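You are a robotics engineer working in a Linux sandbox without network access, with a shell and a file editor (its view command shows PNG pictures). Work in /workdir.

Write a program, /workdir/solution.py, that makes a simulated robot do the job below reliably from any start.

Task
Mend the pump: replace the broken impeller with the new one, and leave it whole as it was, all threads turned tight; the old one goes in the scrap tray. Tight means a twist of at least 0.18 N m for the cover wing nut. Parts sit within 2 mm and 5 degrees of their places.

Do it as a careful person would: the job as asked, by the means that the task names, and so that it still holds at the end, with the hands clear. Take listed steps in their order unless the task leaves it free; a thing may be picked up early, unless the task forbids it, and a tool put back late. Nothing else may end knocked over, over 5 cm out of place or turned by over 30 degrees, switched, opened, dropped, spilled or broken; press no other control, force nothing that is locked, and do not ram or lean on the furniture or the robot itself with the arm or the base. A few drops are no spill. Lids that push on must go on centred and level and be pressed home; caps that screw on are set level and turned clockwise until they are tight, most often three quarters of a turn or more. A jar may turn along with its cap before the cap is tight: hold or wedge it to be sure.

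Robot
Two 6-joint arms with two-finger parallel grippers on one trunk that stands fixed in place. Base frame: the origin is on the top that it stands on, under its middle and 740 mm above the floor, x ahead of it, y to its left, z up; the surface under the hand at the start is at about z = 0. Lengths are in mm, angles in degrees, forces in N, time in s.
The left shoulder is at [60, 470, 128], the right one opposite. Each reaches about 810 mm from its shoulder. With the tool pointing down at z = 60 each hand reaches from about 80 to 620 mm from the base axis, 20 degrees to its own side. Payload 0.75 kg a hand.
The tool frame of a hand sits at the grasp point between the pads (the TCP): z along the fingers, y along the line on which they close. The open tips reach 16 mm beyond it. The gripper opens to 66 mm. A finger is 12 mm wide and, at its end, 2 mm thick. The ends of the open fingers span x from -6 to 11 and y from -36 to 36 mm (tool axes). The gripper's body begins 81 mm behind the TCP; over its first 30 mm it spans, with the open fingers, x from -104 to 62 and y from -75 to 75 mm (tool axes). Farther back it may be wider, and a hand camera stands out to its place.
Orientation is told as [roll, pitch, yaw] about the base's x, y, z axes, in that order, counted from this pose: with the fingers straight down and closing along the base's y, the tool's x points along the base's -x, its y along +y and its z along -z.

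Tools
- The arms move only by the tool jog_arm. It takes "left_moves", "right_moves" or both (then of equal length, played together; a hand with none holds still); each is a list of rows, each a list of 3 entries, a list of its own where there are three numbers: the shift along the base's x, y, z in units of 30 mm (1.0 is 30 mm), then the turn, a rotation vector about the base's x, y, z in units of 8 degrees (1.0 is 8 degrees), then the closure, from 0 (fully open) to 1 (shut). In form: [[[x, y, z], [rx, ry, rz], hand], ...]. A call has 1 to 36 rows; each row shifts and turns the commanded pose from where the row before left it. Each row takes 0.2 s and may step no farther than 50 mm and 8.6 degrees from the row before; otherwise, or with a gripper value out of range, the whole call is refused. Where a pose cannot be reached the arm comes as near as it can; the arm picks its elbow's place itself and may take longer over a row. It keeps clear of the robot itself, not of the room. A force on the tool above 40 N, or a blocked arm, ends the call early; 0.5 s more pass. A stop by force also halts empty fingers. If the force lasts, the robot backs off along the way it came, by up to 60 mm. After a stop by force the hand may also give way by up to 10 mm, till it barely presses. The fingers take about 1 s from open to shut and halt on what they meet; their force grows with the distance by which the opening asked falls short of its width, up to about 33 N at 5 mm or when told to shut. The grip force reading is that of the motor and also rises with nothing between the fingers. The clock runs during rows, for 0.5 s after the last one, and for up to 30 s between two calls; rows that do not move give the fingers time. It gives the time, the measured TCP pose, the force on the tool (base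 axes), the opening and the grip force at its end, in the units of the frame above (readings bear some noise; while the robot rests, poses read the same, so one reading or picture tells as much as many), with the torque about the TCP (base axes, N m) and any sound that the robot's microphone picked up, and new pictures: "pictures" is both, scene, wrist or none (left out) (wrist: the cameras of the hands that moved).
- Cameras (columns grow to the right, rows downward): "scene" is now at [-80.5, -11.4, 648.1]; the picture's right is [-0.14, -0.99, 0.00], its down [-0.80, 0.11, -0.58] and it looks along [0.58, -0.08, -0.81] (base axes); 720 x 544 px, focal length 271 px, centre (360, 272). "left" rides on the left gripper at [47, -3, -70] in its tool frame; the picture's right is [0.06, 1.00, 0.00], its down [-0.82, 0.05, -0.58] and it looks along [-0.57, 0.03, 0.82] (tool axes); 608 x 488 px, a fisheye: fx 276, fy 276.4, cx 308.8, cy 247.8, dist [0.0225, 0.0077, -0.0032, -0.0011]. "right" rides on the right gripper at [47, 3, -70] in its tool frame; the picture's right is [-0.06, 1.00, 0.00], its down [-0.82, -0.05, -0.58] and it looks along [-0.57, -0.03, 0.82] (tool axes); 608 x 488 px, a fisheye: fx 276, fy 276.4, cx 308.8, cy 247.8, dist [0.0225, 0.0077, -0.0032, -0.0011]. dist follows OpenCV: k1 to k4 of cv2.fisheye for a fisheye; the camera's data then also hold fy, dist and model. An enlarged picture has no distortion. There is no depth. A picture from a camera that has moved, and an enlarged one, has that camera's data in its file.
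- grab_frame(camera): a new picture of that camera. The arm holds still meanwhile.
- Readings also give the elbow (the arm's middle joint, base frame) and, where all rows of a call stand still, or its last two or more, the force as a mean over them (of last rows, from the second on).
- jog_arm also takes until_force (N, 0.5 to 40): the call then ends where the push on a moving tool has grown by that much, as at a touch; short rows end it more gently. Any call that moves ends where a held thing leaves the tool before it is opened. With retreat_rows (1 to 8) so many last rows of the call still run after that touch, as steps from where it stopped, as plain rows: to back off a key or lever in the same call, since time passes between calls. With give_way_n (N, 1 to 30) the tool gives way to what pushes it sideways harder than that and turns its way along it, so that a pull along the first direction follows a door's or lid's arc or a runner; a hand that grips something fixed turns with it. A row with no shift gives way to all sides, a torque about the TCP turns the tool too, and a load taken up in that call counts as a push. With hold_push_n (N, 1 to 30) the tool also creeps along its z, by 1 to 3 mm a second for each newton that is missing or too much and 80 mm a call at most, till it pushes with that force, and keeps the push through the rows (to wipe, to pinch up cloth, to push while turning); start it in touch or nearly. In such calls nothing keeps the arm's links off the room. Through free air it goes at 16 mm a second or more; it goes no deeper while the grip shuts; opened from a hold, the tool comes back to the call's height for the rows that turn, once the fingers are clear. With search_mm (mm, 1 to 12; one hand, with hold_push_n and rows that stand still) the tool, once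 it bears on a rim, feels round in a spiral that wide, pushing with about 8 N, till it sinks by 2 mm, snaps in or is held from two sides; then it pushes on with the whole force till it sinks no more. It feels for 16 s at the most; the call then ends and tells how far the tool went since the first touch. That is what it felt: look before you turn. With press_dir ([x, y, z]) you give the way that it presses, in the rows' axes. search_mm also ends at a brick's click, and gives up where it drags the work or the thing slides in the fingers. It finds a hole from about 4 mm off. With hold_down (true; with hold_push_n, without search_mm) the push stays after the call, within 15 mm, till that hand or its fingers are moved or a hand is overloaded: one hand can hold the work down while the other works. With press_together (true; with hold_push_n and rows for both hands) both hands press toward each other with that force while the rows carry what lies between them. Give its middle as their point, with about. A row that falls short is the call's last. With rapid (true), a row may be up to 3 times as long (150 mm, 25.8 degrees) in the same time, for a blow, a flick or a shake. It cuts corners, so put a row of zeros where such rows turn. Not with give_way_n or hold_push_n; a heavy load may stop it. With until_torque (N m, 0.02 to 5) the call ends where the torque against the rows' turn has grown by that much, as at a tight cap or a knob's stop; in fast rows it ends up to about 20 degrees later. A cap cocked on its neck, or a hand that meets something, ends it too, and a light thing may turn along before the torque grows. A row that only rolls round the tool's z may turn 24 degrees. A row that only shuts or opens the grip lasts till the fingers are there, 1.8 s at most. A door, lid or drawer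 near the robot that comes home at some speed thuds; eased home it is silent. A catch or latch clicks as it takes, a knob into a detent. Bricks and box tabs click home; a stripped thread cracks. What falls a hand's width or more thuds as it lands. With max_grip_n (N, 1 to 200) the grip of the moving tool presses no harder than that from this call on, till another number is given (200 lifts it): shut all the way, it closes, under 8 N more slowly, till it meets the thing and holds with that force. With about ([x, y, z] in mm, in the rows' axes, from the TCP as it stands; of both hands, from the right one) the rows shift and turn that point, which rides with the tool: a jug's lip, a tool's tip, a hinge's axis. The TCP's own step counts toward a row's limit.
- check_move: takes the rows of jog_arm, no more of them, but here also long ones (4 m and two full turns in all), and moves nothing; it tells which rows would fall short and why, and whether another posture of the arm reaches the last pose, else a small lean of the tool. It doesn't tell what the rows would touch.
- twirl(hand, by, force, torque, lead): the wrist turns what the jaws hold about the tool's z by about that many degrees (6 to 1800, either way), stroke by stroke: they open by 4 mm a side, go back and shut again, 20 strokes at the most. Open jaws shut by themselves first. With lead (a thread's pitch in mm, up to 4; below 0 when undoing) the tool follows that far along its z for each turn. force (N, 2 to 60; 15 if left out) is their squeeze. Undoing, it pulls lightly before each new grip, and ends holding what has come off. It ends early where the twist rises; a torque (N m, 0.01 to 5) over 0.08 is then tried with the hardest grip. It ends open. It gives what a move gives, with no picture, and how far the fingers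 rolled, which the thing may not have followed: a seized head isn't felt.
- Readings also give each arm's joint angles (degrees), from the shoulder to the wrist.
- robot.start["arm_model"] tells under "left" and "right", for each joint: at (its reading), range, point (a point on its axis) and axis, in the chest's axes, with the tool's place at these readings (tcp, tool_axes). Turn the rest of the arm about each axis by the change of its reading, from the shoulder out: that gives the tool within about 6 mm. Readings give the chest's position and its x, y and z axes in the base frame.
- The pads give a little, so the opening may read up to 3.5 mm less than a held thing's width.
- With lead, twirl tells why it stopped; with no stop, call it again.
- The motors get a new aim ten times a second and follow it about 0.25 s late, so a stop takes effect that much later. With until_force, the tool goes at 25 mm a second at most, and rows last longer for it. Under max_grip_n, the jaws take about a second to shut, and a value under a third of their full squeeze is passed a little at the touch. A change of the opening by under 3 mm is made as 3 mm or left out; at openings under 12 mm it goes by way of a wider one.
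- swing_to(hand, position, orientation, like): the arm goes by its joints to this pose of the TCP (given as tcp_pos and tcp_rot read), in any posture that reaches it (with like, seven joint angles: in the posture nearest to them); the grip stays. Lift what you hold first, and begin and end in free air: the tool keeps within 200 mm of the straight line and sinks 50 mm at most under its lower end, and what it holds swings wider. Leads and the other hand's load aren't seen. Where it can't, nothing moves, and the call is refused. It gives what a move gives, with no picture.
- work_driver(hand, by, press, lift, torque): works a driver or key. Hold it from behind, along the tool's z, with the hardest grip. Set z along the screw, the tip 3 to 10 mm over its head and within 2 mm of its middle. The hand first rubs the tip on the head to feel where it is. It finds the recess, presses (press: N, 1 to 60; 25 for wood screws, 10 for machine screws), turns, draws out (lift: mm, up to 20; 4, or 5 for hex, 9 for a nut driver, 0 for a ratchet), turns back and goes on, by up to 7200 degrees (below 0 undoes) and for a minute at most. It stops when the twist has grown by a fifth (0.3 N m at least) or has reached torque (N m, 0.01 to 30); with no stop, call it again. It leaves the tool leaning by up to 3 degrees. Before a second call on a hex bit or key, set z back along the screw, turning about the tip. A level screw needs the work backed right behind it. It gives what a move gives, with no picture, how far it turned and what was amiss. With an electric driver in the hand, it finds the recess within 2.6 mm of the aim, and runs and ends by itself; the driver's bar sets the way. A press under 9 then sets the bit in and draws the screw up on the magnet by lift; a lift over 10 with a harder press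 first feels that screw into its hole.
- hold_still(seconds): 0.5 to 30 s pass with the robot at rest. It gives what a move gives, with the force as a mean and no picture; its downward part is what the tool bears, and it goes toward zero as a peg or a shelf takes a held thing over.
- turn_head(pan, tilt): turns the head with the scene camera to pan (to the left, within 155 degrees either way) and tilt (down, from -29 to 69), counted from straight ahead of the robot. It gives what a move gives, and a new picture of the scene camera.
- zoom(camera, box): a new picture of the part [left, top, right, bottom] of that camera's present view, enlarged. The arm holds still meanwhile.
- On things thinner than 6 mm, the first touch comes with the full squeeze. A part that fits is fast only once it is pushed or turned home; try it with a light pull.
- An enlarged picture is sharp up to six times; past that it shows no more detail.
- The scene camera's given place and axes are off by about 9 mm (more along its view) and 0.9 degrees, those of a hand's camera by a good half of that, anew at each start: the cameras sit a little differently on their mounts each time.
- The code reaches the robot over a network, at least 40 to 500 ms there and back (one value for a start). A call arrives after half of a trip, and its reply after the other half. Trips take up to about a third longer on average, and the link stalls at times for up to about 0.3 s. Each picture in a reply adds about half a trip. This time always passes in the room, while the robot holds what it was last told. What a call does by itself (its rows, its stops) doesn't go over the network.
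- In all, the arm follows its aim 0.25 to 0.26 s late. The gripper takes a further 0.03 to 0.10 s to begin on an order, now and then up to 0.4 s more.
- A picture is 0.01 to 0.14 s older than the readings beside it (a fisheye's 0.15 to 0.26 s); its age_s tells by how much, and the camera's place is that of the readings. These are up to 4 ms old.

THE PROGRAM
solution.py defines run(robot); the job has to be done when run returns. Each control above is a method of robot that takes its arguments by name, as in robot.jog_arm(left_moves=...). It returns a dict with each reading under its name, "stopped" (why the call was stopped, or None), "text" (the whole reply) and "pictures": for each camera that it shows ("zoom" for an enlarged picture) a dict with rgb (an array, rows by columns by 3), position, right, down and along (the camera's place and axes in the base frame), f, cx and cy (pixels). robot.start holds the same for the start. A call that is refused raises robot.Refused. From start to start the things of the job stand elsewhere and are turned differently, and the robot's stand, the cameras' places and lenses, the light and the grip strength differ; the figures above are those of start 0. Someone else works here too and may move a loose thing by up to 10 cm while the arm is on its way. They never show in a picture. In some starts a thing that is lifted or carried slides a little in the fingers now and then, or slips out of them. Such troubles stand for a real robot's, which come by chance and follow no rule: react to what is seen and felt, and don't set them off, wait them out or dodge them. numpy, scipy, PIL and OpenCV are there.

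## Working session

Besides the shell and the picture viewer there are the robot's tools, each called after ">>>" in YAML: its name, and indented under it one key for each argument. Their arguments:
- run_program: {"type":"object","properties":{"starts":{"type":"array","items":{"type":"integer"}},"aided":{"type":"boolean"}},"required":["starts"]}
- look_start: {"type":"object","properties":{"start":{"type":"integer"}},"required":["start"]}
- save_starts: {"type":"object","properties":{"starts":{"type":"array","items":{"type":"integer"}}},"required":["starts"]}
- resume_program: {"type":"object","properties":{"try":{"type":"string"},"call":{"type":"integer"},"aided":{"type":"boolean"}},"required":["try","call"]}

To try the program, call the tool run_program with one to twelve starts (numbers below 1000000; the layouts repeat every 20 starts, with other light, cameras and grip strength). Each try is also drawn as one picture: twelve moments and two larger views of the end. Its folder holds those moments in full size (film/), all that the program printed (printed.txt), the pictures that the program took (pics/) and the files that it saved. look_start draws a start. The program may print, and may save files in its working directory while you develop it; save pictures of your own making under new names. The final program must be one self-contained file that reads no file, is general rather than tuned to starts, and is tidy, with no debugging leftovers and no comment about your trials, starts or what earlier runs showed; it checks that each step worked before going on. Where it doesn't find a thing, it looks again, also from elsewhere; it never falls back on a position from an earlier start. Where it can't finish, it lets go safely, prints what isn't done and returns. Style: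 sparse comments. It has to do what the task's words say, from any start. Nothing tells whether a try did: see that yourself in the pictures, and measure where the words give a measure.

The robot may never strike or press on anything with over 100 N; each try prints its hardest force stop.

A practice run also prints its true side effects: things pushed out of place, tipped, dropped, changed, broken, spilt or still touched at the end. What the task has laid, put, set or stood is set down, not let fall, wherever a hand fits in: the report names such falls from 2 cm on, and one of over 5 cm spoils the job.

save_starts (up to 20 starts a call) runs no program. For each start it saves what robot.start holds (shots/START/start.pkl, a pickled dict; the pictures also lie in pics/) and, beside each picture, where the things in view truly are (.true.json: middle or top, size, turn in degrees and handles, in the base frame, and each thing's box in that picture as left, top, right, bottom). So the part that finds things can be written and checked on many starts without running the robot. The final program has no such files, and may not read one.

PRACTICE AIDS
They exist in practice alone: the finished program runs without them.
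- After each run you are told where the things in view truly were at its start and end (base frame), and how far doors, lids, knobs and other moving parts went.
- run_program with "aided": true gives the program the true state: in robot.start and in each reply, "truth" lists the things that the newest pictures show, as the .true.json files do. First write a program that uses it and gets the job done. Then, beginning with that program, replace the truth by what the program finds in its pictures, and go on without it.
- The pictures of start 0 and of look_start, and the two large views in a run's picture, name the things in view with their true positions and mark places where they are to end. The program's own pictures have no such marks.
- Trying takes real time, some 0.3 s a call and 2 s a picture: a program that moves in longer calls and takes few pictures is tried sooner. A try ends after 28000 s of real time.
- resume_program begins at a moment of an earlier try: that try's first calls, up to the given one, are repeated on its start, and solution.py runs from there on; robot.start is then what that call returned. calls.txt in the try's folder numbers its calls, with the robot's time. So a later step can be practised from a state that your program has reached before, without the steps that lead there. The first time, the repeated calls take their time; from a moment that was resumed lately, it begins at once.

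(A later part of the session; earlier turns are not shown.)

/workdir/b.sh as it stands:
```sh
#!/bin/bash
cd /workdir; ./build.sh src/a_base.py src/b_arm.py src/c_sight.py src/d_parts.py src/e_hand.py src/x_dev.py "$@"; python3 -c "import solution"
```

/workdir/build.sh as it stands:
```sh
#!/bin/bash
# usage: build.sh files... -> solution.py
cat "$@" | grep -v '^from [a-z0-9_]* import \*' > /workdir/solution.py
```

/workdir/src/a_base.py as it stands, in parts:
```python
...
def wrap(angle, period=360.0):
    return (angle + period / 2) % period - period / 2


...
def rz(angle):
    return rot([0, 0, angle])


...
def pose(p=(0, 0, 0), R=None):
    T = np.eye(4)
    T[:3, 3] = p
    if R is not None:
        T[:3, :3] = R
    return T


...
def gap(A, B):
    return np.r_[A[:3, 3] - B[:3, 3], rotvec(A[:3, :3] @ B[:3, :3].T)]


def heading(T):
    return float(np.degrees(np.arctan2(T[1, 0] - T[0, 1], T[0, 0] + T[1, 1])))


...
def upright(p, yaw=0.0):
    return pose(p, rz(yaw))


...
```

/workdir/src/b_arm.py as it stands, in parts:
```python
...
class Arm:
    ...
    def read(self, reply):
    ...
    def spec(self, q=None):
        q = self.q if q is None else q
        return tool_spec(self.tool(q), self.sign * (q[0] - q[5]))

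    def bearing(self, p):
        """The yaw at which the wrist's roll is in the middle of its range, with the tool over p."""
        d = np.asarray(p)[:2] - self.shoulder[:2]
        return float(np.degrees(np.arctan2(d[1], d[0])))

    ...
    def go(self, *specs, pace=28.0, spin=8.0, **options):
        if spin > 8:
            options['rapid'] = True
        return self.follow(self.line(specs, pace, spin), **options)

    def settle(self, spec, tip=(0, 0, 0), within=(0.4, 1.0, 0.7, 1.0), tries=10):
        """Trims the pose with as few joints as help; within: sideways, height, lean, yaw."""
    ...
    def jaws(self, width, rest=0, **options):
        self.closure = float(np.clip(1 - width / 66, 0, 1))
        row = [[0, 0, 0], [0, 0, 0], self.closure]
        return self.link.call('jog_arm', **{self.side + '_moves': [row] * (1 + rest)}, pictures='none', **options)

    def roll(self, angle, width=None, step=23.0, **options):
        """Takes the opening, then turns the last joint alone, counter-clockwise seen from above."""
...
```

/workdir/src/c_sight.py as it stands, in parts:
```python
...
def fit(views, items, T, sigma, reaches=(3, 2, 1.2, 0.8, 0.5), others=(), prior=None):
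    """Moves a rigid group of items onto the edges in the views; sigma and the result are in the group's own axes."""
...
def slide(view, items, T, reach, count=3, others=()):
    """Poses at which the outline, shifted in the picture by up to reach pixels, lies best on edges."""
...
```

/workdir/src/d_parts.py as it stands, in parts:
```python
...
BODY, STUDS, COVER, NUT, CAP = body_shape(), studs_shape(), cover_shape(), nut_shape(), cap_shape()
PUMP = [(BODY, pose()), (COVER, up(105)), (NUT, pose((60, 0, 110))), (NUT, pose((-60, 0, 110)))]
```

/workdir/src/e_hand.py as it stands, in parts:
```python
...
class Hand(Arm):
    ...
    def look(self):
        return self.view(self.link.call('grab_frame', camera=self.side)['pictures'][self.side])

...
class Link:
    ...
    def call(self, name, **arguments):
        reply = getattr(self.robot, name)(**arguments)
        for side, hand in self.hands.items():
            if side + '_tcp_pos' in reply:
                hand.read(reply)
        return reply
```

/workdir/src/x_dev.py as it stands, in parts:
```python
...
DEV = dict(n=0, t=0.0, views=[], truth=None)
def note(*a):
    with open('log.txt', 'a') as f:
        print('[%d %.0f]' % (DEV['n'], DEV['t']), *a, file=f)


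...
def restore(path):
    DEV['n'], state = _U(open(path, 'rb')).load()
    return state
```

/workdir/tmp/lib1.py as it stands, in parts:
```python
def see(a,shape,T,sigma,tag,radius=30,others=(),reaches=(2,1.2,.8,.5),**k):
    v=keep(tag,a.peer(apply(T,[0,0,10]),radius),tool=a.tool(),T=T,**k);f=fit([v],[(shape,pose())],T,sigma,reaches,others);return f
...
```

View /workdir/tmp/a.jpg

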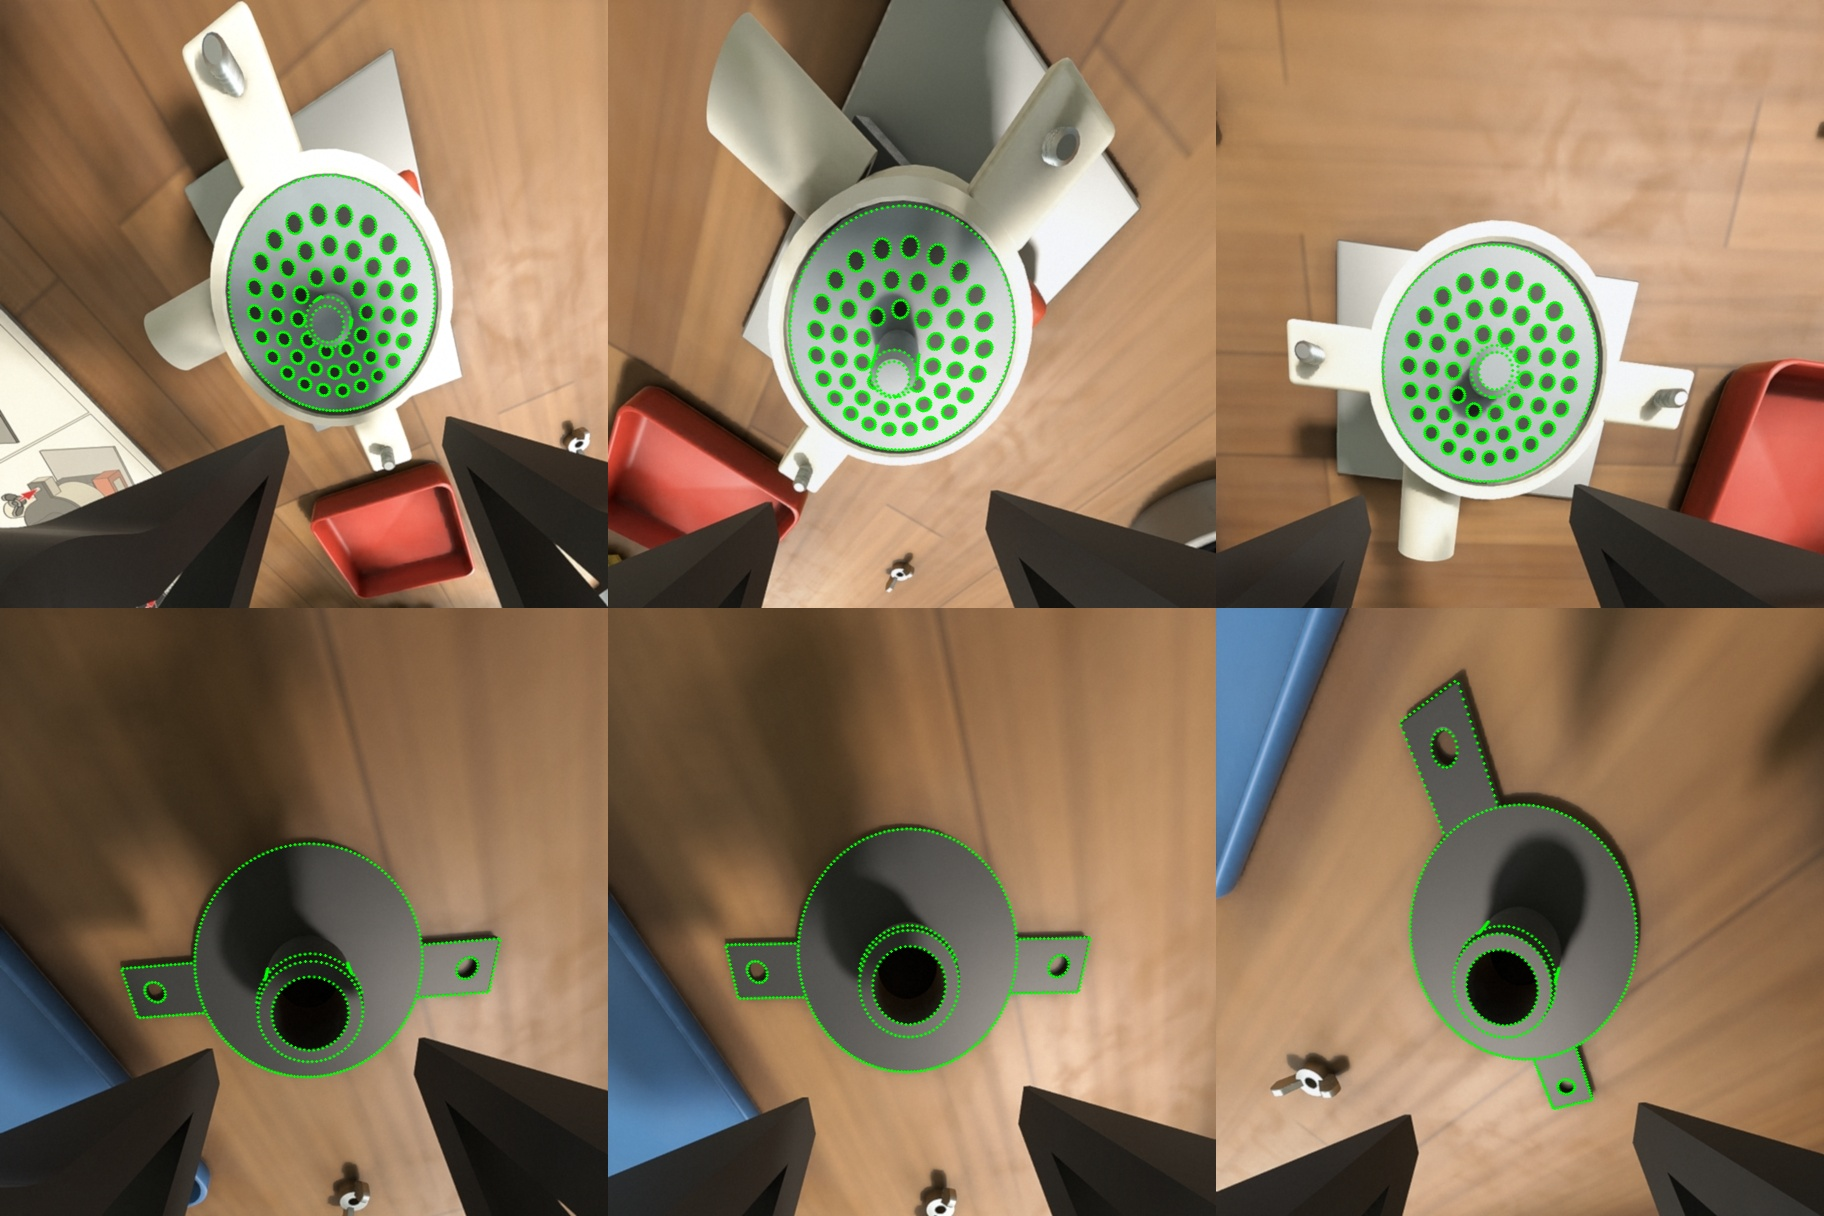

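```bash
cd /workdir; cat > tmp/e15.py <<'E'
def run(robot):
    L,W=restore('/workdir/runs/011_start3/ck_cal.pkl');L.robot._robot=robot
    for s,h in L.hands.items(): note(s,h.spec())
    a=L.hands['right'];k=1
    T=W@pose((60*k,0,110));p=T[:3,3];b=a.bearing(p);y0=b-90+wrap(heading(W)-(b-90),180);y0=np.clip(y0,b-166,b-14)
    a.jaws(46);a.go([p[0],p[1],200,0,0,y0],[p[0],p[1],150,0,0,y0],spin=18,rest=2)
    f=see(a,NUT,T,[2,2,.5,.3,.3,10],'nut');note('nut',f.quality,gap(f.T,T));T=f.T;p=f.p
    g=np.r_[p-rz(y0)@[-.8,0,0]+[0,0,17.5],0,0,y0];a.settle(g+[0,0,23,0,0,0],within=(1,3,1,2));a.go(g,pace=8);note(a.settle(g,within=(.6,1,1,2)),a.trims)
    a.jaws(0)
    def rep(tag,pic=False):
        s=''
        if pic:
            v=a.look();f=fit([v],PUMP[:2],W,[3,3,1,.3,.3,3]);n=fit([v],[(NUT,pose())],upright(p,a.spec()[5]),[1,1,1,.3,.3,10]);s='pump %.2f %s nut %.2f %.1f'%(f.quality,gap(f.T,W)[[0,1,5]],n.quality,heading(n.T)-a.spec()[5])
        note(tag,'yaw %.1f lag %.2f Mz %.2f w %.1f'%(a.spec()[5]-y0,a.sign*(a.held[5]-a.q[5]),a.moment[2],a.width),s)
    rep('grip',1)
    for i in range(8): a.roll(2);rep('undo')
    for i in range(5): a.roll(10);rep('undo')
    a.roll(60);rep('undo',1)
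    a.roll(-175,step=6,until_torque=.1);rep('stop',1);note(DEV['last']['text'][:400])
    a.held=a.q.copy()
    for i in range(26):
        a.roll(-2 if i<14 else -5);rep('tight',i%3==2)
    print(open('log.txt').read())
E
./b.sh tmp/lib1.py tmp/e15.py
```

```text
(no output)
```

>>> resume_program:
  try: "011_start3"
  call: 34

```text
start 3: the program ran to its end; ended at 164 s after 77 calls; force stops 6, the hardest at 48 N; side effects: pump nut is still touched; picture: runs/018_start3/film.png
truly, at the start (base frame, mm): drain pump middle [276.0, -11.0, 59.0], turned -95.0 degrees; new impeller middle [369.0, -256.0, 16.0], turned -89.0 degrees; lint screen middle [267.0, -10.0, 112.0], turned -95.0 degrees; pump cover middle [267.0, -10.0, 125.0], turned -95.0 degrees; cover wing nut middle [272.0, 49.0, 120.0], turned -95.0 degrees; cover wing nut middle [262.0, -70.0, 120.0], turned -95.0 degrees; scrap tray top [324.0, 196.0, 4.0], turned -95.0 degrees; scrap tray middle [324.0, 196.0, 18.0], turned -95.0 degrees; drain pump leaflet middle [576.0, -41.0, 133.0], turned -94.0 degrees; blue parts tray middle [325.0, -307.0, 8.0], turned -89.0 degrees; yellow t-shirt middle [436.0, 437.0, 34.0], its own corners (two of the hem, then the upper outer ends) [[437.0, 368.0, 2.0], [437.0, 424.0, 1.0], [530.0, 465.0, 1.0], [355.0, 378.0, 5.0]], the middle of its top edge [442.0, 528.0, 2.0], 21% lying open
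truly, at the end (base frame, mm): drain pump middle [278.0, -16.0, 59.0], turned -86.0 degrees; new impeller middle [369.0, -256.0, 16.0], turned -89.0 degrees; lint screen middle [269.0, -17.0, 112.0], turned -84.0 degrees; pump cover middle [269.0, -16.0, 125.0], turned -86.0 degrees; cover wing nut middle [265.0, 43.0, 120.0], turned -86.0 degrees; cover wing nut middle [273.0, -76.0, 120.0], turned -89.0 degrees; scrap tray top [324.0, 196.0, 4.0], turned -95.0 degrees; blue parts tray middle [325.0, -307.0, 8.0], turned -89.0 degrees; scrap tray middle [324.0, 196.0, 18.0], turned -95.0 degrees; drain pump leaflet middle [576.0, -41.0, 133.0], turned -94.0 degrees
do yaw 6.4 lag -3.17 Mz -0.06 w 0.0 
[64 125] undo yaw 6.8 lag -4.75 Mz 0.03 w 0.0 
[65 126] undo yaw 6.9 lag -6.62 Mz 0.00 w 0.0 
[66 127] undo yaw 6.9 lag -8.60 Mz -0.05 w 0.0 
[67 128] undo yaw 6.9 lag -10.60 Mz -0.01 w 0.0 
[68 129] undo yaw 6.9 lag -12.60 Mz -0.04 w 0.0 
[69 130] undo yaw 6.9 lag -22.59 Mz 0.01 w 0.0 
[70 131] undo yaw 6.9 lag -32.59 Mz -0.01 w 0.0 
[71 132] undo yaw 6.9 lag -42.59 Mz -0.05 w 0.0 
[72 133] undo yaw 6.9 lag -52.58 Mz 0.00 w 0.0 
[73 134] undo yaw 6.8 lag -62.63 Mz -0.03 w 0.0 
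[75 134] undo yaw 6.8 lag -122.64 Mz -0.03 w 0.0 pump 0.11 [ 1.32 -0.89 -1.21] nut 0.29 3.1
[76 137] STOPPED jog_arm stopped in row 7 (right hand): the torque grew by the amount asked; the commanded pose is now the measured one
[77 137] stop yaw -18.3 lag 0.00 Mz 0.02 w 0.0 pump 0.10 [-0.06 -0.4   0.88] nut 0.27 4.6
[77 137] taken
[78 138] tight yaw -18.5 lag 1.92 Mz 0.15 w 0.0 
[79 139] tight yaw -18.6 lag 3.98 Mz 0.15 w 0.0 
[81 140] tight yaw -19.0 lag 5.93 Mz 0.22 w 0.0 pump 0.10 [-0.39 -0.46  0.67] nut 0.37 4.1
[82 142] tight yaw -19.3 lag 7.92 Mz 0.24 w 0.0 
[83 143] tight yaw -19.5 lag 9.97 Mz 0.22 w 0.0 
[85 144] tight yaw -20.1 lag 11.95 Mz 0.21 w 0.0 pump 0.15 [-0.27 -0.51 -0.02] nut 0.26 1.6
[86 145] tight yaw -20.5 lag 13.93 Mz 0.23 w 0.0 
[87 146] tight yaw -20.9 lag 15.93 Mz 0.20 w 0.0 
[89 147] tight yaw -21.4 lag 17.95 Mz 0.21 w 0.0 pump 0.14 [ 0.01 -0.57 -0.65] nut 0.25 -0.0
[90 148] tight yaw -21.7 lag 19.92 Mz 0.21 w 0.0 
[91 149] tight yaw -22.1 lag 21.94 Mz 0.21 w 0.0 
[93 150] tight yaw -22.5 lag 23.92 Mz 0.19 w 0.0 pump 0.13 [ 0.63 -0.21 -0.21] nut 0.17 -2.6
[94 152] tight yaw -23.0 lag 25.90 Mz 0.20 w 0.0 
[95 153] tight yaw -23.1 lag 27.92 Mz 0.25 w 0.0 
[97 154] tight yaw -23.5 lag 32.92 Mz 0.24 w 0.0 pump 0.13 [ 0.25 -0.85 -0.64] nut 0.19 -1.3
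[98 155] tight yaw -23.8 lag 37.91 Mz 0.24 w 0.0 
[99 156] tight yaw -24.1 lag 42.93 Mz 0.19 w 0.0 
[101 156] tight yaw -24.2 lag 47.92 Mz 0.24 w 0.0 pump 0.10 [ 0.18 -0.86 -0.14] nut 0.19 -5.4
[102 157] tight yaw -24.4 lag 52.94 Mz 0.24 w 0.0 
[103 158] tight yaw -25.0 lag 57.91 Mz 0.24 w 0.0 
[105 159] tight yaw -25.0 lag 62.93 Mz 0.26 w 0.0 pump 0.14 [ 0.44 -1.19 -0.6 ] nut 0.24 -4.8
[106 160] tight yaw -25.5 lag 67.91 Mz 0.33 w 0.0 
[107 161] tight yaw -25.5 lag 72.91 Mz 0.30 w 0.0 
[109 162] tight yaw -25.8 lag 77.91 Mz 0.32 w 0.0 pump 0.11 [ 0.41 -1.2  -0.26] nut 0.24 -2.0
[110 163] tight yaw -26.2 lag 82.89 Mz 0.29 w 0.0 
[111 164] tight yaw -26.4 lag 87.88 Mz 0.28 w 0.0
```

```bash
cd /workdir; head -32 runs/018_start3/log.txt | cut -c1-250; grep -c . runs/011_start3/log.txt; tail -3 runs/011_start3/log.txt; head -8 runs/012_start3/log.txt; grep -n "def run" -A14 runs/012_start3/solution.py | cut -c1-250
```

```text
[34 0] left [238.74  -5.88 206.41  -2.27 -15.87  22.97]
[34 0] right [ 256.6  -334.08  224.98    1.14   -1.9     0.14]
[37 55] nut 0.8654970760233918 [ 0.75  0.75  1.03  0.1   0.23 -0.21]
[48 96] STOPPED jog_arm stopped in row 13 (right hand): the force on the tool passed its limit at 40 N (the readings are from after the stop) (hand on the other arm); the commanded pose is now the measured one
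[49 100] STOPPED jog_arm stopped in row 15 (right hand): the force on the tool passed its limit at 40 N (the readings are from after the stop); the commanded pose is now the measured one
[51 106] STOPPED jog_arm stopped in row 11 (right hand): the force on the tool passed its limit at 40 N (the readings are from after the stop); the commanded pose is now the measured one
[52 110] STOPPED jog_arm stopped in row 14 (right hand): the force on the tool passed its limit at 40 N (the readings are from after the stop); the commanded pose is now the measured one
[56 116] STOPPED jog_arm stopped in row 3 (right hand): the force on the tool passed its limit at 48 N (the readings are from after the stop); the commanded pose is now the measured one
[58 119] STOPPED jog_arm stopped in row 4 (right hand): the force on the tool passed its limit at 40 N (the readings are from after the stop); the commanded pose is now the measured one
[58 119] 40.57269288539053 10
[60 121] grip yaw 4.0 lag 0.40 Mz -0.04 w 0.0 pump 0.08 [ 0.82 -0.81  0.57] nut 0.27 5.6
[61 122] undo yaw 5.6 lag 0.05 Mz -0.03 w 0.0 
[62 123] undo yaw 6.4 lag -1.21 Mz -0.04 w 0.0 
[63 124] undo yaw 6.4 lag -3.17 Mz -0.06 w 0.0 
[64 125] undo yaw 6.8 lag -4.75 Mz 0.03 w 0.0 
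[65 126] undo yaw 6.9 lag -6.62 Mz 0.00 w 0.0 
[66 127] undo yaw 6.9 lag -8.60 Mz -0.05 w 0.0 
[67 128] undo yaw 6.9 lag -10.60 Mz -0.01 w 0.0 
[68 129] undo yaw 6.9 lag -12.60 Mz -0.04 w 0.0 
[69 130] undo yaw 6.9 lag -22.59 Mz 0.01 w 0.0 
[70 131] undo yaw 6.9 lag -32.59 Mz -0.01 w 0.0 
[71 132] undo yaw 6.9 lag -42.59 Mz -0.05 w 0.0 
[72 133] undo yaw 6.9 lag -52.58 Mz 0.00 w 0.0 
[73 134] undo yaw 6.8 lag -62.63 Mz -0.03 w 0.0 
[75 134] undo yaw 6.8 lag -122.64 Mz -0.03 w 0.0 pump 0.11 [ 1.32 -0.89 -1.21] nut 0.29 3.1
[76 137] STOPPED jog_arm stopped in row 7 (right hand): the torque grew by the amount asked; the commanded pose is now the measured one
[77 137] stop yaw -18.3 lag 0.00 Mz 0.02 w 0.0 pump 0.10 [-0.06 -0.4   0.88] nut 0.27 4.6
[77 137] taken
[78 138] tight yaw -18.5 lag 1.92 Mz 0.15 w 0.0 
[79 139] tight yaw -18.6 lag 3.98 Mz 0.15 w 0.0 
[81 140] tight yaw -19.0 lag 5.93 Mz 0.22 w 0.0 pump 0.10 [-0.39 -0.46  0.67] nut 0.37 4.1
[82 142] tight yaw -19.3 lag 7.92 Mz 0.24 w 0.0 
66
[106 156] pull [ -0.19  -0.6    5.72  -0.13  -0.88 179.71] [ -2.85   4.11 -14.59] [-0.08 -0.03  0.01]
[108 159] opened [ -0.07   0.88   3.35   0.48  -0.86 179.82]
[109 162] back [ 0.19 -0.97  1.57 -0.41 -0.53 -0.23]
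[37 56] nut 0.9619565217391305 [ 0.59 -0.28  0.16 -0.26  0.12 -0.12]
[41 60] 0.8149387203480634 2
[44 68] 0 14.3 [  0.15   2.41   2.57   0.21  -0.6  179.81] [-1.14 -1.77  1.48 -1.06 -0.19 -0.02] 1
[50 79] 1 14.3 [  0.01   0.91   0.01   0.37  -0.94 179.6 ] [ 0.4   1.13 -1.28 -0.07 -0.28  0.19] 4
[52 86] 2 14.3 [ -0.24   0.89   1.04   0.2   -0.6  179.7 ] [-0.68  0.61  0.19 -0.14  0.03  0.11] 0
[55 92] seen 0.9637305699481865 [-0.04  0.49  2.51 -0.16 -0.36 -2.58]
[57 94] 3 14.3 [ -0.37   0.9    0.66   0.29  -0.7  179.91] [-1.09  0.88 -0.92  0.02 -0.1   0.29] 2
[59 101] 4 14.3 [ -0.03   1.93  -0.35   0.41  -0.5  179.99] [ 0.1   0.16 -0.92 -0.35 -0.06  0.49] 0
842:def run(robot):
843-    L,W=restore('/workdir/runs/011_start3/ck_cal.pkl');L.robot._robot=robot
844-    a=L.hands['left'];k=1 if apply(W,[60,0,0])[1]>W[1,3] else -1
845-    H=unscrew(L,a,W,k,True);checkpoint('free1',(L,W,H));N1=setdown(a,H,(150,170),46,NUT);a.go([260,330,220,0,0,0],spin=18)
846-    a=L.hands['right'];H=unscrew(L,a,W,-k,False);N2=setdown(a,H,(150,-150),46,NUT)
847-    checkpoint('nuts',(L,W,N1,N2))
848-    p=W[:3,3];b=a.bearing(p);y0=b-90+wrap(heading(W)-(b-90),180)
849-    for yaw,z in ((y0+90,200),(y0+135,190),(y0,190)):
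850-        a.go([p[0],p[1],z,0,0,yaw],spin=18,rest=2);keep('cover',a.look(),W=W);keep('coverz',a.peer(p+[0,0,110],80),W=W)
851-    print(open('log.txt').read())
```

View /workdir/runs/018_start3/film.png

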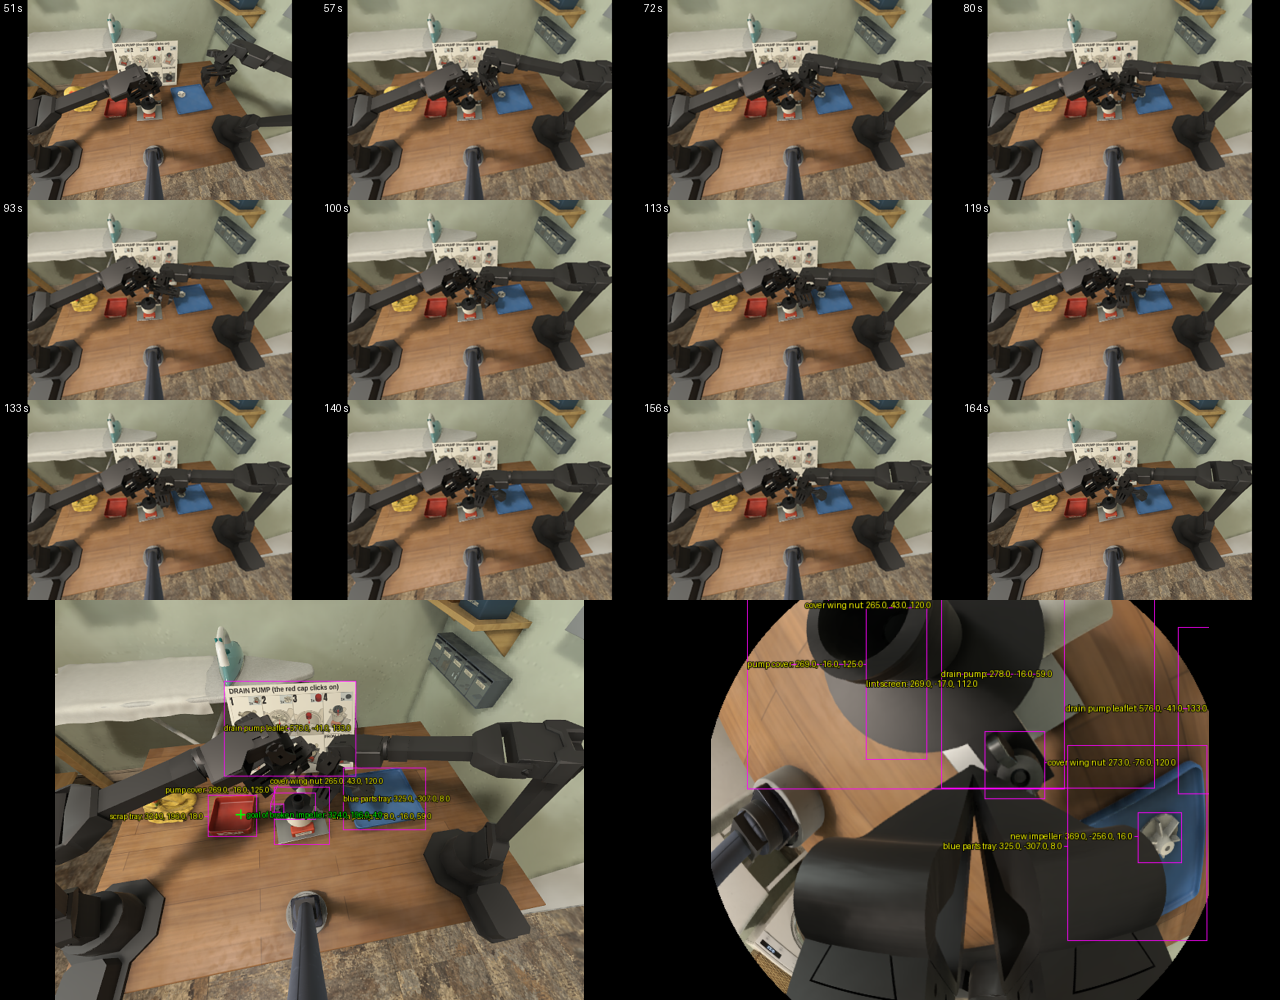

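```bash
cd /workdir; sed -i "s/    for s,h in L.hands.items(): note(s,h.spec())/    L.hands['left'].go([260,330,220,0,0,0],spin=18)/" tmp/e15.py; ./b.sh tmp/lib1.py tmp/e15.py
```

```text
(no output)
```

>>> resume_program:
  try: "011_start3"
  call: 34

```text
start 3: the program ran to its end; ended at 118 s after 62 calls; force stops 0; side effects: pump nut is still touched; picture: runs/019_start3/film.png
truly, at the start (base frame, mm): drain pump middle [276.0, -11.0, 59.0], turned -95.0 degrees; new impeller middle [369.0, -256.0, 16.0], turned -89.0 degrees; lint screen middle [267.0, -10.0, 112.0], turned -95.0 degrees; pump cover middle [267.0, -10.0, 125.0], turned -95.0 degrees; cover wing nut middle [272.0, 49.0, 120.0], turned -95.0 degrees; cover wing nut middle [262.0, -70.0, 120.0], turned -95.0 degrees; scrap tray top [324.0, 196.0, 4.0], turned -95.0 degrees; scrap tray middle [324.0, 196.0, 18.0], turned -95.0 degrees; drain pump leaflet middle [576.0, -41.0, 133.0], turned -94.0 degrees; blue parts tray middle [325.0, -307.0, 8.0], turned -89.0 degrees; yellow t-shirt middle [436.0, 437.0, 34.0], its own corners (two of the hem, then the upper outer ends) [[437.0, 368.0, 2.0], [437.0, 424.0, 1.0], [530.0, 465.0, 1.0], [355.0, 378.0, 5.0]], the middle of its top edge [442.0, 528.0, 2.0], 21% lying open
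truly, at the end (base frame, mm): drain pump middle [276.0, -11.0, 59.0], turned -95.0 degrees; new impeller middle [369.0, -256.0, 16.0], turned -89.0 degrees; lint screen middle [268.0, -10.0, 112.0], turned -95.0 degrees; pump cover middle [268.0, -10.0, 125.0], turned -95.0 degrees; cover wing nut middle [273.0, 49.0, 120.0], turned -95.0 degrees; cover wing nut middle [263.0, -70.0, 120.0], turned -93.0 degrees; scrap tray top [324.0, 196.0, 4.0], turned -95.0 degrees; scrap tray middle [324.0, 196.0, 18.0], turned -95.0 degrees; blue parts tray middle [325.0, -307.0, 8.0], turned -89.0 degrees; yellow t-shirt middle [436.0, 437.0, 34.0], its own corners (two of the hem, then the upper outer ends) [[437.0, 368.0, 2.0], [437.0, 424.0, 1.0], [530.0, 465.0, 1.0], [355.0, 378.0, 5.0]], the middle of its top edge [442.0, 528.0, 2.0], 21% lying open; drain pump leaflet middle [576.0, -41.0, 133.0], turned -94.0 degrees
4 -0.21] nut 0.70 -0.4
[46 68] undo yaw 1.2 lag -0.82 Mz -0.10 w 14.3 
[47 69] undo yaw 3.1 lag -0.94 Mz -0.13 w 14.3 
[48 70] undo yaw 5.1 lag -0.80 Mz -0.09 w 14.3 
[49 71] undo yaw 7.1 lag -0.79 Mz -0.08 w 14.3 
[50 72] undo yaw 9.2 lag -0.82 Mz -0.07 w 14.3 
[51 73] undo yaw 11.3 lag -0.61 Mz -0.07 w 14.3 
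[52 74] undo yaw 13.2 lag -0.81 Mz -0.09 w 14.3 
[53 76] undo yaw 15.3 lag -0.60 Mz -0.07 w 14.3 
[54 77] undo yaw 25.5 lag -0.45 Mz -0.04 w 14.3 
[55 78] undo yaw 35.2 lag -0.66 Mz -0.05 w 14.3 
[56 79] undo yaw 45.2 lag -0.69 Mz -0.04 w 14.3 
[57 80] undo yaw 55.5 lag -0.32 Mz -0.05 w 14.3 
[58 81] undo yaw 65.5 lag -0.26 Mz -0.04 w 14.3 
[60 82] undo yaw 125.5 lag -0.10 Mz -0.02 w 14.3 pump 0.87 [ 0.51 -0.02 -0.23] nut 0.90 -0.5
[62 90] stop yaw -19.4 lag 29.70 Mz 0.15 w 13.5 pump 0.83 [ 0.54 -0.23 -0.08] nut 0.51 -0.6
[62 90] taken
[63 92] tight yaw 6.1 lag 27.69 Mz -0.05 w 13.5 
[64 93] tight yaw 5.0 lag 28.48 Mz 0.00 w 13.5 
[66 94] tight yaw 2.8 lag 28.39 Mz 0.03 w 13.5 pump 0.88 [ 0.86  0.12 -0.25] nut 0.54 0.1
[67 95] tight yaw 1.1 lag 28.58 Mz 0.06 w 13.5 
[68 96] tight yaw -1.1 lag 28.38 Mz 0.07 w 13.5 
[70 97] tight yaw -2.9 lag 28.69 Mz 0.05 w 13.5 pump 0.87 [ 0.77  0.14 -0.24] nut 0.50 0.5
[71 98] tight yaw -5.1 lag 28.49 Mz 0.06 w 13.5 
[72 100] tight yaw -6.8 lag 28.68 Mz 0.08 w 13.5 
[74 101] tight yaw -9.0 lag 28.48 Mz 0.06 w 13.5 pump 0.87 [ 0.97  0.11 -0.18] nut 0.49 0.6
[75 102] tight yaw -10.8 lag 28.79 Mz 0.09 w 13.5 
[76 103] tight yaw -12.8 lag 28.68 Mz 0.07 w 13.5 
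[78 104] tight yaw -14.8 lag 28.68 Mz 0.13 w 13.5 pump 0.86 [ 0.72 -0.03 -0.22] nut 0.46 1.8
[79 105] tight yaw -16.9 lag 28.62 Mz 0.11 w 13.5 
[80 106] tight yaw -18.8 lag 28.80 Mz 0.11 w 13.5 
[82 107] tight yaw -19.9 lag 33.00 Mz 0.17 w 13.5 pump 0.84 [ 0.49  0.06 -0.09] nut 0.50 4.4
[83 108] tight yaw -20.0 lag 37.98 Mz 0.24 w 13.5 
[84 109] tight yaw -20.1 lag 42.99 Mz 0.22 w 13.5 
[86 110] tight yaw -20.4 lag 47.97 Mz 0.22 w 13.5 pump 0.84 [ 0.46 -0.08 -0.1 ] nut 0.53 3.6
[87 111] tight yaw -20.6 lag 53.00 Mz 0.17 w 13.5 
[88 112] tight yaw -20.9 lag 57.98 Mz 0.25 w 13.5 
[90 113] tight yaw -21.0 lag 62.96 Mz 0.19 w 13.5 pump 0.86 [ 0.56 -0.06 -0.09] nut 0.41 -0.1
[91 114] tight yaw -21.4 lag 67.92 Mz 0.24 w 13.8 
[92 115] tight yaw -21.4 lag 72.96 Mz 0.20 w 13.8 
[94 116] tight yaw -21.6 lag 77.90 Mz 0.22 w 13.8 pump 0.85 [ 0.7  -0.02 -0.09] nut 0.43 -0.8
[95 117] tight yaw -21.8 lag 82.93 Mz 0.28 w 13.8 
[96 118] tight yaw -22.0 lag 87.91 Mz 0.24 w 13.8
```

```bash
cd /workdir; sed -n 1,30p runs/019_start3/log.txt | cut -c1-400 | grep -v undo; cat > tmp/e16.py <<'E'
def run(robot):
    L=Link.__new__(Link);L,W=restore('/workdir/runs/011_start3/ck_cal.pkl');L.robot._robot=robot
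    a=L.hands['right'];a.read(robot.start);a.closure=1;p=a.spec()[:3]-[0,0,17.5]
    def rep(tag):
        note(tag,'yaw %.2f Mz %.2f w %.1f'%(a.spec()[5],a.moment[2],a.width),a.force,a.spec()[:3]-p)
    def turn(d,n=1,rest=0,**k):
        r=L.call('jog_arm',right_moves=[[[0,0,0],[0,0,d/8/n],1]]*n+[[[0,0,0],[0,0,0],1]]*rest,pictures='none',**k);rep('turn %g/%d %s'%(d,n,k));return r
    def pic():
        v=a.look();f=fit([v],PUMP[:2],W,[3,3,1,.3,.3,3]);n=max((fit([v],[(NUT,pose())],upright(p,a.spec()[5]+d),[1,1,1,.3,.3,10]) for d in (0,12,24,36)),key=lambda f:f.quality)
        note('pump %.2f %s nut %.2f rel hand %.1f rel pump %.1f'%(f.quality,gap(f.T,W)[[0,1,5]],n.quality,heading(n.T)-a.spec()[5],wrap(heading(n.T)-heading(f.T),180)))
    rep('start');pic()
    r=turn(-8,1,3);note(r['text']);pic()
    r=L.call('hold_still',seconds=2);rep('hold')
    r=turn(-24,3,3);pic()
    r=turn(-24,6,3,until_torque=.4);note(r['text'][:300]);pic()
    r=turn(-24,1,0);pic()
    turn(3);turn(3);pic()
    r=turn(-40,10,3,until_torque=1.0);note(r['text'][:300]);pic()
    r=L.call('twirl',hand='right',by=-20,torque=.35,force=60);note(r['text']);rep('twirl');pic()
    print(open('log.txt').read())
E
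./b.sh tmp/lib1.py tmp/e16.py; tail -3 runs/019_start3/calls.txt
```

```text
[38 60] nut 0.9398907103825137 [ 0.43 -0.22  0.28 -0.22 -0.03  0.03]
[43 66] 0.7078448392488377 2
[45 67] grip yaw -0.1 lag -0.13 Mz 0.02 w 14.3 pump 0.86 [ 0.7  -0.14 -0.21] nut 0.70 -0.4
[62 90] stop yaw -19.4 lag 29.70 Mz 0.15 w 13.5 pump 0.83 [ 0.54 -0.23 -0.08] nut 0.51 -0.6
[62 90] taken
[63 92] tight yaw 6.1 lag 27.69 Mz -0.05 w 13.5 
[64 93] tight yaw 5.0 lag 28.48 Mz 0.00 w 13.5 
[66 94] tight yaw 2.8 lag 28.39 Mz 0.03 w 13.5 pump 0.88 [ 0.86  0.12 -0.25] nut 0.54 0.1
[67 95] tight yaw 1.1 lag 28.58 Mz 0.06 w 13.5 
[68 96] tight yaw -1.1 lag 28.38 Mz 0.07 w 13.5 
[70 97] tight yaw -2.9 lag 28.69 Mz 0.05 w 13.5 pump 0.87 [ 0.77  0.14 -0.24] nut 0.50 0.5
[71 98] tight yaw -5.1 lag 28.49 Mz 0.06 w 13.5 
[72 100] tight yaw -6.8 lag 28.68 Mz 0.08 w 13.5 
[74 101] tight yaw -9.0 lag 28.48 Mz 0.06 w 13.5 pump 0.87 [ 0.97  0.11 -0.18] nut 0.49 0.6
[75 102] tight yaw -10.8 lag 28.79 Mz 0.09 w 13.5 
[76 103] tight yaw -12.8 lag 28.68 Mz 0.07 w 13.5 
94 115.8 s grab_frame
95 116.7 s jog_arm
96 117.6 s jog_arm
```

>>> resume_program:
  try: "019_start3"
  call: 96

```text
start 3: the program ran to its end; ended at 134 s after 17 calls; force stops 0; side effects: none; picture: runs/020_start3/film.png
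truly, at the start (base frame, mm): drain pump middle [276.0, -11.0, 59.0], turned -95.0 degrees; new impeller middle [369.0, -256.0, 16.0], turned -89.0 degrees; lint screen middle [267.0, -10.0, 112.0], turned -95.0 degrees; pump cover middle [267.0, -10.0, 125.0], turned -95.0 degrees; cover wing nut middle [272.0, 49.0, 120.0], turned -95.0 degrees; cover wing nut middle [262.0, -70.0, 120.0], turned -95.0 degrees; scrap tray top [324.0, 196.0, 4.0], turned -95.0 degrees; scrap tray middle [324.0, 196.0, 18.0], turned -95.0 degrees; drain pump leaflet middle [576.0, -41.0, 133.0], turned -94.0 degrees; blue parts tray middle [325.0, -307.0, 8.0], turned -89.0 degrees; yellow t-shirt middle [436.0, 437.0, 34.0], its own corners (two of the hem, then the upper outer ends) [[437.0, 368.0, 2.0], [437.0, 424.0, 1.0], [530.0, 465.0, 1.0], [355.0, 378.0, 5.0]], the middle of its top edge [442.0, 528.0, 2.0], 21% lying open
truly, at the end (base frame, mm): drain pump middle [283.0, -18.0, 59.0], turned -88.0 degrees; new impeller middle [369.0, -256.0, 16.0], turned -89.0 degrees; lint screen middle [274.0, -18.0, 112.0], turned -88.0 degrees; pump cover middle [274.0, -18.0, 125.0], turned -88.0 degrees; cover wing nut middle [272.0, 42.0, 120.0], turned -88.0 degrees; cover wing nut middle [276.0, -78.0, 120.0], turned -78.0 degrees; scrap tray top [324.0, 196.0, 4.0], turned -95.0 degrees; blue parts tray middle [325.0, -307.0, 8.0], turned -89.0 degrees; scrap tray middle [324.0, 196.0, 18.0], turned -95.0 degrees; yellow t-shirt middle [436.0, 437.0, 34.0], its own corners (two of the hem, then the upper outer ends) [[437.0, 368.0, 2.0], [437.0, 424.0, 1.0], [530.0, 465.0, 1.0], [355.0, 378.0, 5.0]], the middle of its top edge [442.0, 528.0, 2.0], 21% lying open; drain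 pump leaflet middle [576.0, -41.0, 133.0], turned -94.0 degrees
 0.28 w 13.8 [-3.4 11.5  6.4] [ 1.18 -0.39 17.91]
[40 123] pump 0.86 [ 1.09 -0.23 -0.03] nut 0.87 rel hand 23.8 rel pump 1.1
[41 124] turn -24/6 {'until_torque': 0.4} yaw -117.72 Mz 0.23 w 13.8 [-3.9 10.9  4.7] [ 1.29 -0.41 17.91]
[41 124] t: 123.7
left_tcp_pos: [252.2, 329.7, 227.4]
left_tcp_rot: [-2.5, -0.5, 1.0]
left_ft_force: [0.1, 0.3, 0.9]
left_moment: [0.03, -0.04, 0.0]
left_gripper_width: 66.0
left_grasp_force: 0.1
left_joint angles: [34.7, -24.2, 0.0, 114.0, 1.8, 88.3, 35.6]
left_elbow: [4.0, 509.0, 425.9]
right_tcp_pos: [267
[42 124] pump 0.84 [ 0.96 -0.35  0.06] nut 0.84 rel hand 23.7 rel pump 0.9
[43 125] turn -24/1 {} yaw -117.82 Mz 0.29 w 13.8 [-2.8 11.9  7.8] [ 1.66 -0.33 17.72]
[44 125] pump 0.84 [ 1.18 -0.15  0.02] nut 0.82 rel hand 23.7 rel pump 0.9
[45 126] turn 3/1 {} yaw -116.89 Mz -0.05 w 13.8 [-2.6 13.9  6.8] [ 2.09 -0.35 17.86]
[46 127] turn 3/1 {} yaw -114.09 Mz -0.16 w 13.8 [-7.1  5.2  0.1] [ 2.77 -1.32 18.14]
[47 127] pump 0.46 [ 1.45 -1.35  0.54] nut 0.32 rel hand 23.0 rel pump 3.3
[48 128] turn -40/10 {'until_torque': 1.0} yaw -118.60 Mz 0.20 w 13.8 [-2.  14.8  7.9] [ 3.4  -1.6  18.09]
[48 128] t: 128.3
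left_tcp_pos: [252.2, 329.7, 227.5]
left_tcp_rot: [-2.5, -0.5, 1.0]
left_ft_force: [0.5, -0.7, -0.6]
left_moment: [0.0, 0.0, 0.02]
left_gripper_width: 66.0
left_grasp_force: 0.0
left_joint angles: [34.7, -24.2, 0.0, 114.0, 1.8, 88.3, 35.6]
left_elbow: [4.0, 509.0, 425.9]
right_tcp_pos: [269
[49 128] pump 0.44 [ 1.31 -1.75  0.92] nut 0.34 rel hand 11.1 rel pump -13.4
[50 133] t: 133.3
left_tcp_pos: [252.2, 329.8, 227.5]
left_tcp_rot: [-2.5, -0.5, 1.0]
left_ft_force: [0.7, 0.1, -0.4]
left_mean force: [0.66, -0.4, -0.03]
left_moment: [-0.02, 0.03, -0.02]
left_gripper_width: 66.0
left_grasp_force: 0.0
left_joint angles: [34.7, -24.2, 0.0, 114.0, 1.8, 88.3, 35.6]
left_elbow: [3.0, 509.0, 426.0]
right_tcp_pos: [281.2, -88.6, 126.9]
right_tcp_rot: [-5.1, -0.5, -98.3]
right_ft_force: [-2.0, -1.9, -0.9]
right_mean force: [-2.13, -1.85, -2.45]
right_moment: [0.21, -0.09, -0.05]
right_gripper_width: 22.6
right_grasp_force: 0.1
right_joint angles: [57.9, 19.5, 0.0, 83.0, 4.6, 80.0, 155.2]
right_elbow: [143.1, -337.9, 390.9]
chest position: [-0.0, -0.1, 127.9]
chest axes: [[1.0, 0.0, 0.0], [0.0, 1.0, 0.0], [0.0, 0.0, 1.0]]
head pan, tilt: [-9.3, 56.3]
fingers rolled: -20.0
strokes: 1
[50 133] twirl yaw -100.91 Mz -0.05 w 22.6 [-2.13 -1.85 -2.45] [15.18 -9.25 17.32]
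[51 133] pump 0.10 [ 2.11 -1.   -2.75] nut 0.29 rel hand -5.9 rel pump -9.0
```

```bash
cd /workdir; grep -v "^left\|^right\|^chest\|^head" runs/020_start3/log.txt | cut -c1-300 | head -16; cat runs/020_start3/calls.txt | tail -18; ls runs/020_start3/pics
```

```text
[34 0] start yaw -116.99 Mz 0.28 w 13.8 [-4.2  8.4  2.1] [ 0.   0.  17.5]
[35 0] pump 0.84 [ 0.74 -0.11 -0.05] nut 0.89 rel hand 23.5 rel pump 1.6
[36 119] turn -8/1 {} yaw -117.21 Mz 0.25 w 13.8 [-4.5  8.9  3.8] [ 0.33 -0.14 17.61]
[36 119] t: 118.8
[37 119] pump 0.84 [ 0.73 -0.14 -0.04] nut 0.86 rel hand 23.6 rel pump 1.4
[38 122] hold yaw -117.32 Mz 0.26 w 13.8 [-4.11  8.55  2.94] [ 0.72 -0.29 17.79]
[39 123] turn -24/3 {} yaw -117.70 Mz 0.28 w 13.8 [-3.4 11.5  6.4] [ 1.18 -0.39 17.91]
[40 123] pump 0.86 [ 1.09 -0.23 -0.03] nut 0.87 rel hand 23.8 rel pump 1.1
[41 124] turn -24/6 {'until_torque': 0.4} yaw -117.72 Mz 0.23 w 13.8 [-3.9 10.9  4.7] [ 1.29 -0.41 17.91]
[41 124] t: 123.7
[42 124] pump 0.84 [ 0.96 -0.35  0.06] nut 0.84 rel hand 23.7 rel pump 0.9
[43 125] turn -24/1 {} yaw -117.82 Mz 0.29 w 13.8 [-2.8 11.9  7.8] [ 1.66 -0.33 17.72]
[44 125] pump 0.84 [ 1.18 -0.15  0.02] nut 0.82 rel hand 23.7 rel pump 0.9
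[45 126] turn 3/1 {} yaw -116.89 Mz -0.05 w 13.8 [-2.6 13.9  6.8] [ 2.09 -0.35 17.86]
[46 127] turn 3/1 {} yaw -114.09 Mz -0.16 w 13.8 [-7.1  5.2  0.1] [ 2.77 -1.32 18.14]
[47 127] pump 0.46 [ 1.45 -1.35  0.54] nut 0.32 rel hand 23.0 rel pump 3.3
96 117.6 s jog_arm
97 117.7 s grab_frame
98 118.8 s jog_arm
99 118.9 s grab_frame
100 121.7 s hold_still
101 122.6 s jog_arm
102 122.7 s grab_frame
103 123.7 s jog_arm
104 123.8 s grab_frame
105 124.8 s jog_arm
106 125.0 s grab_frame
107 126.0 s jog_arm
108 126.8 s jog_arm
109 127.0 s grab_frame
110 128.3 s jog_arm
111 128.5 s grab_frame
112 133.3 s twirl
113 133.4 s grab_frame
118_right.json
118_right.png
120_right.json
120_right.png
124_right.json
124_right.png
126_right.json
126_right.png
128_right.json
128_right.png
131_right.json
131_right.png
134_right.json
134_right.png
136_right.json
136_right.png
```

```bash
cd /workdir; cat > tmp/e15.py <<'E'
def run(robot):
    L,W=restore('/workdir/runs/011_start3/ck_cal.pkl');L.robot._robot=robot
    L.hands['left'].go([260,330,220,0,0,0],spin=18)
    a=L.hands['right'];k=1
    T=W@pose((60*k,0,110));p=T[:3,3];b=a.bearing(p);y0=b+wrap(heading(W)-b,180)
    a.jaws(46);a.go([p[0],p[1],200,0,0,y0],[p[0],p[1],150,0,0,y0],spin=18,rest=2)
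    f=see(a,NUT,T,[2,2,.5,.3,.3,10],'nut');T=f.T;p=f.p
    g=np.r_[p-rz(y0)@[-.8,0,0]+[0,0,17.5],0,0,y0];a.settle(g+[0,0,23,0,0,0],within=(1,3,1,2));a.go(g,pace=8);a.settle(g,within=(.6,1,1,2))
    a.jaws(0)
    def rep(tag,pic=False):
        s=''
        if pic:
            v=a.look();f=max((fit([v],PUMP[:2],T,[3,3,1,.3,.3,3]) for T in [W]+slide(v,PUMP[:2],W,30,2)),key=lambda f:f.quality);n=max((fit([v],[(NUT,pose())],upright(a.spec()[:3]*[1,1,0]+[0,0,110],a.spec()[5]+d),[1,1,1,.3,.3,10]) for d in (0,12,24,36)),key=lambda f:f.quality)
            s='pump %s nut %.2f hand %.1f pump %.1f'%(gap(f.T,W)[[0,1,5]],n.quality,heading(n.T)-a.spec()[5],wrap(heading(n.T)-heading(f.T),180))
        note(tag,'yaw %.1f lag %.2f Mz %.2f w %.1f'%(a.spec()[5]-y0,a.sign*(a.held[5]-a.q[5]),a.moment[2],a.width),s)
    a.roll(60);rep('undo',1)
    a.roll(-120,step=6,until_torque=.1);rep('stop',1)
    a.held=a.q.copy()
    for i in range(22):
        a.roll(-1.5 if i<14 else -3);rep('t',i%2==1)
    a.roll(a.sign*(a.held[5]-a.q[5]));rep('eased',1)
    for i in range(8): a.roll(2);rep('u',i%2==1)
    print(open('log.txt').read())
E
./b.sh tmp/lib1.py tmp/e15.py
```

```text
(no output)
```

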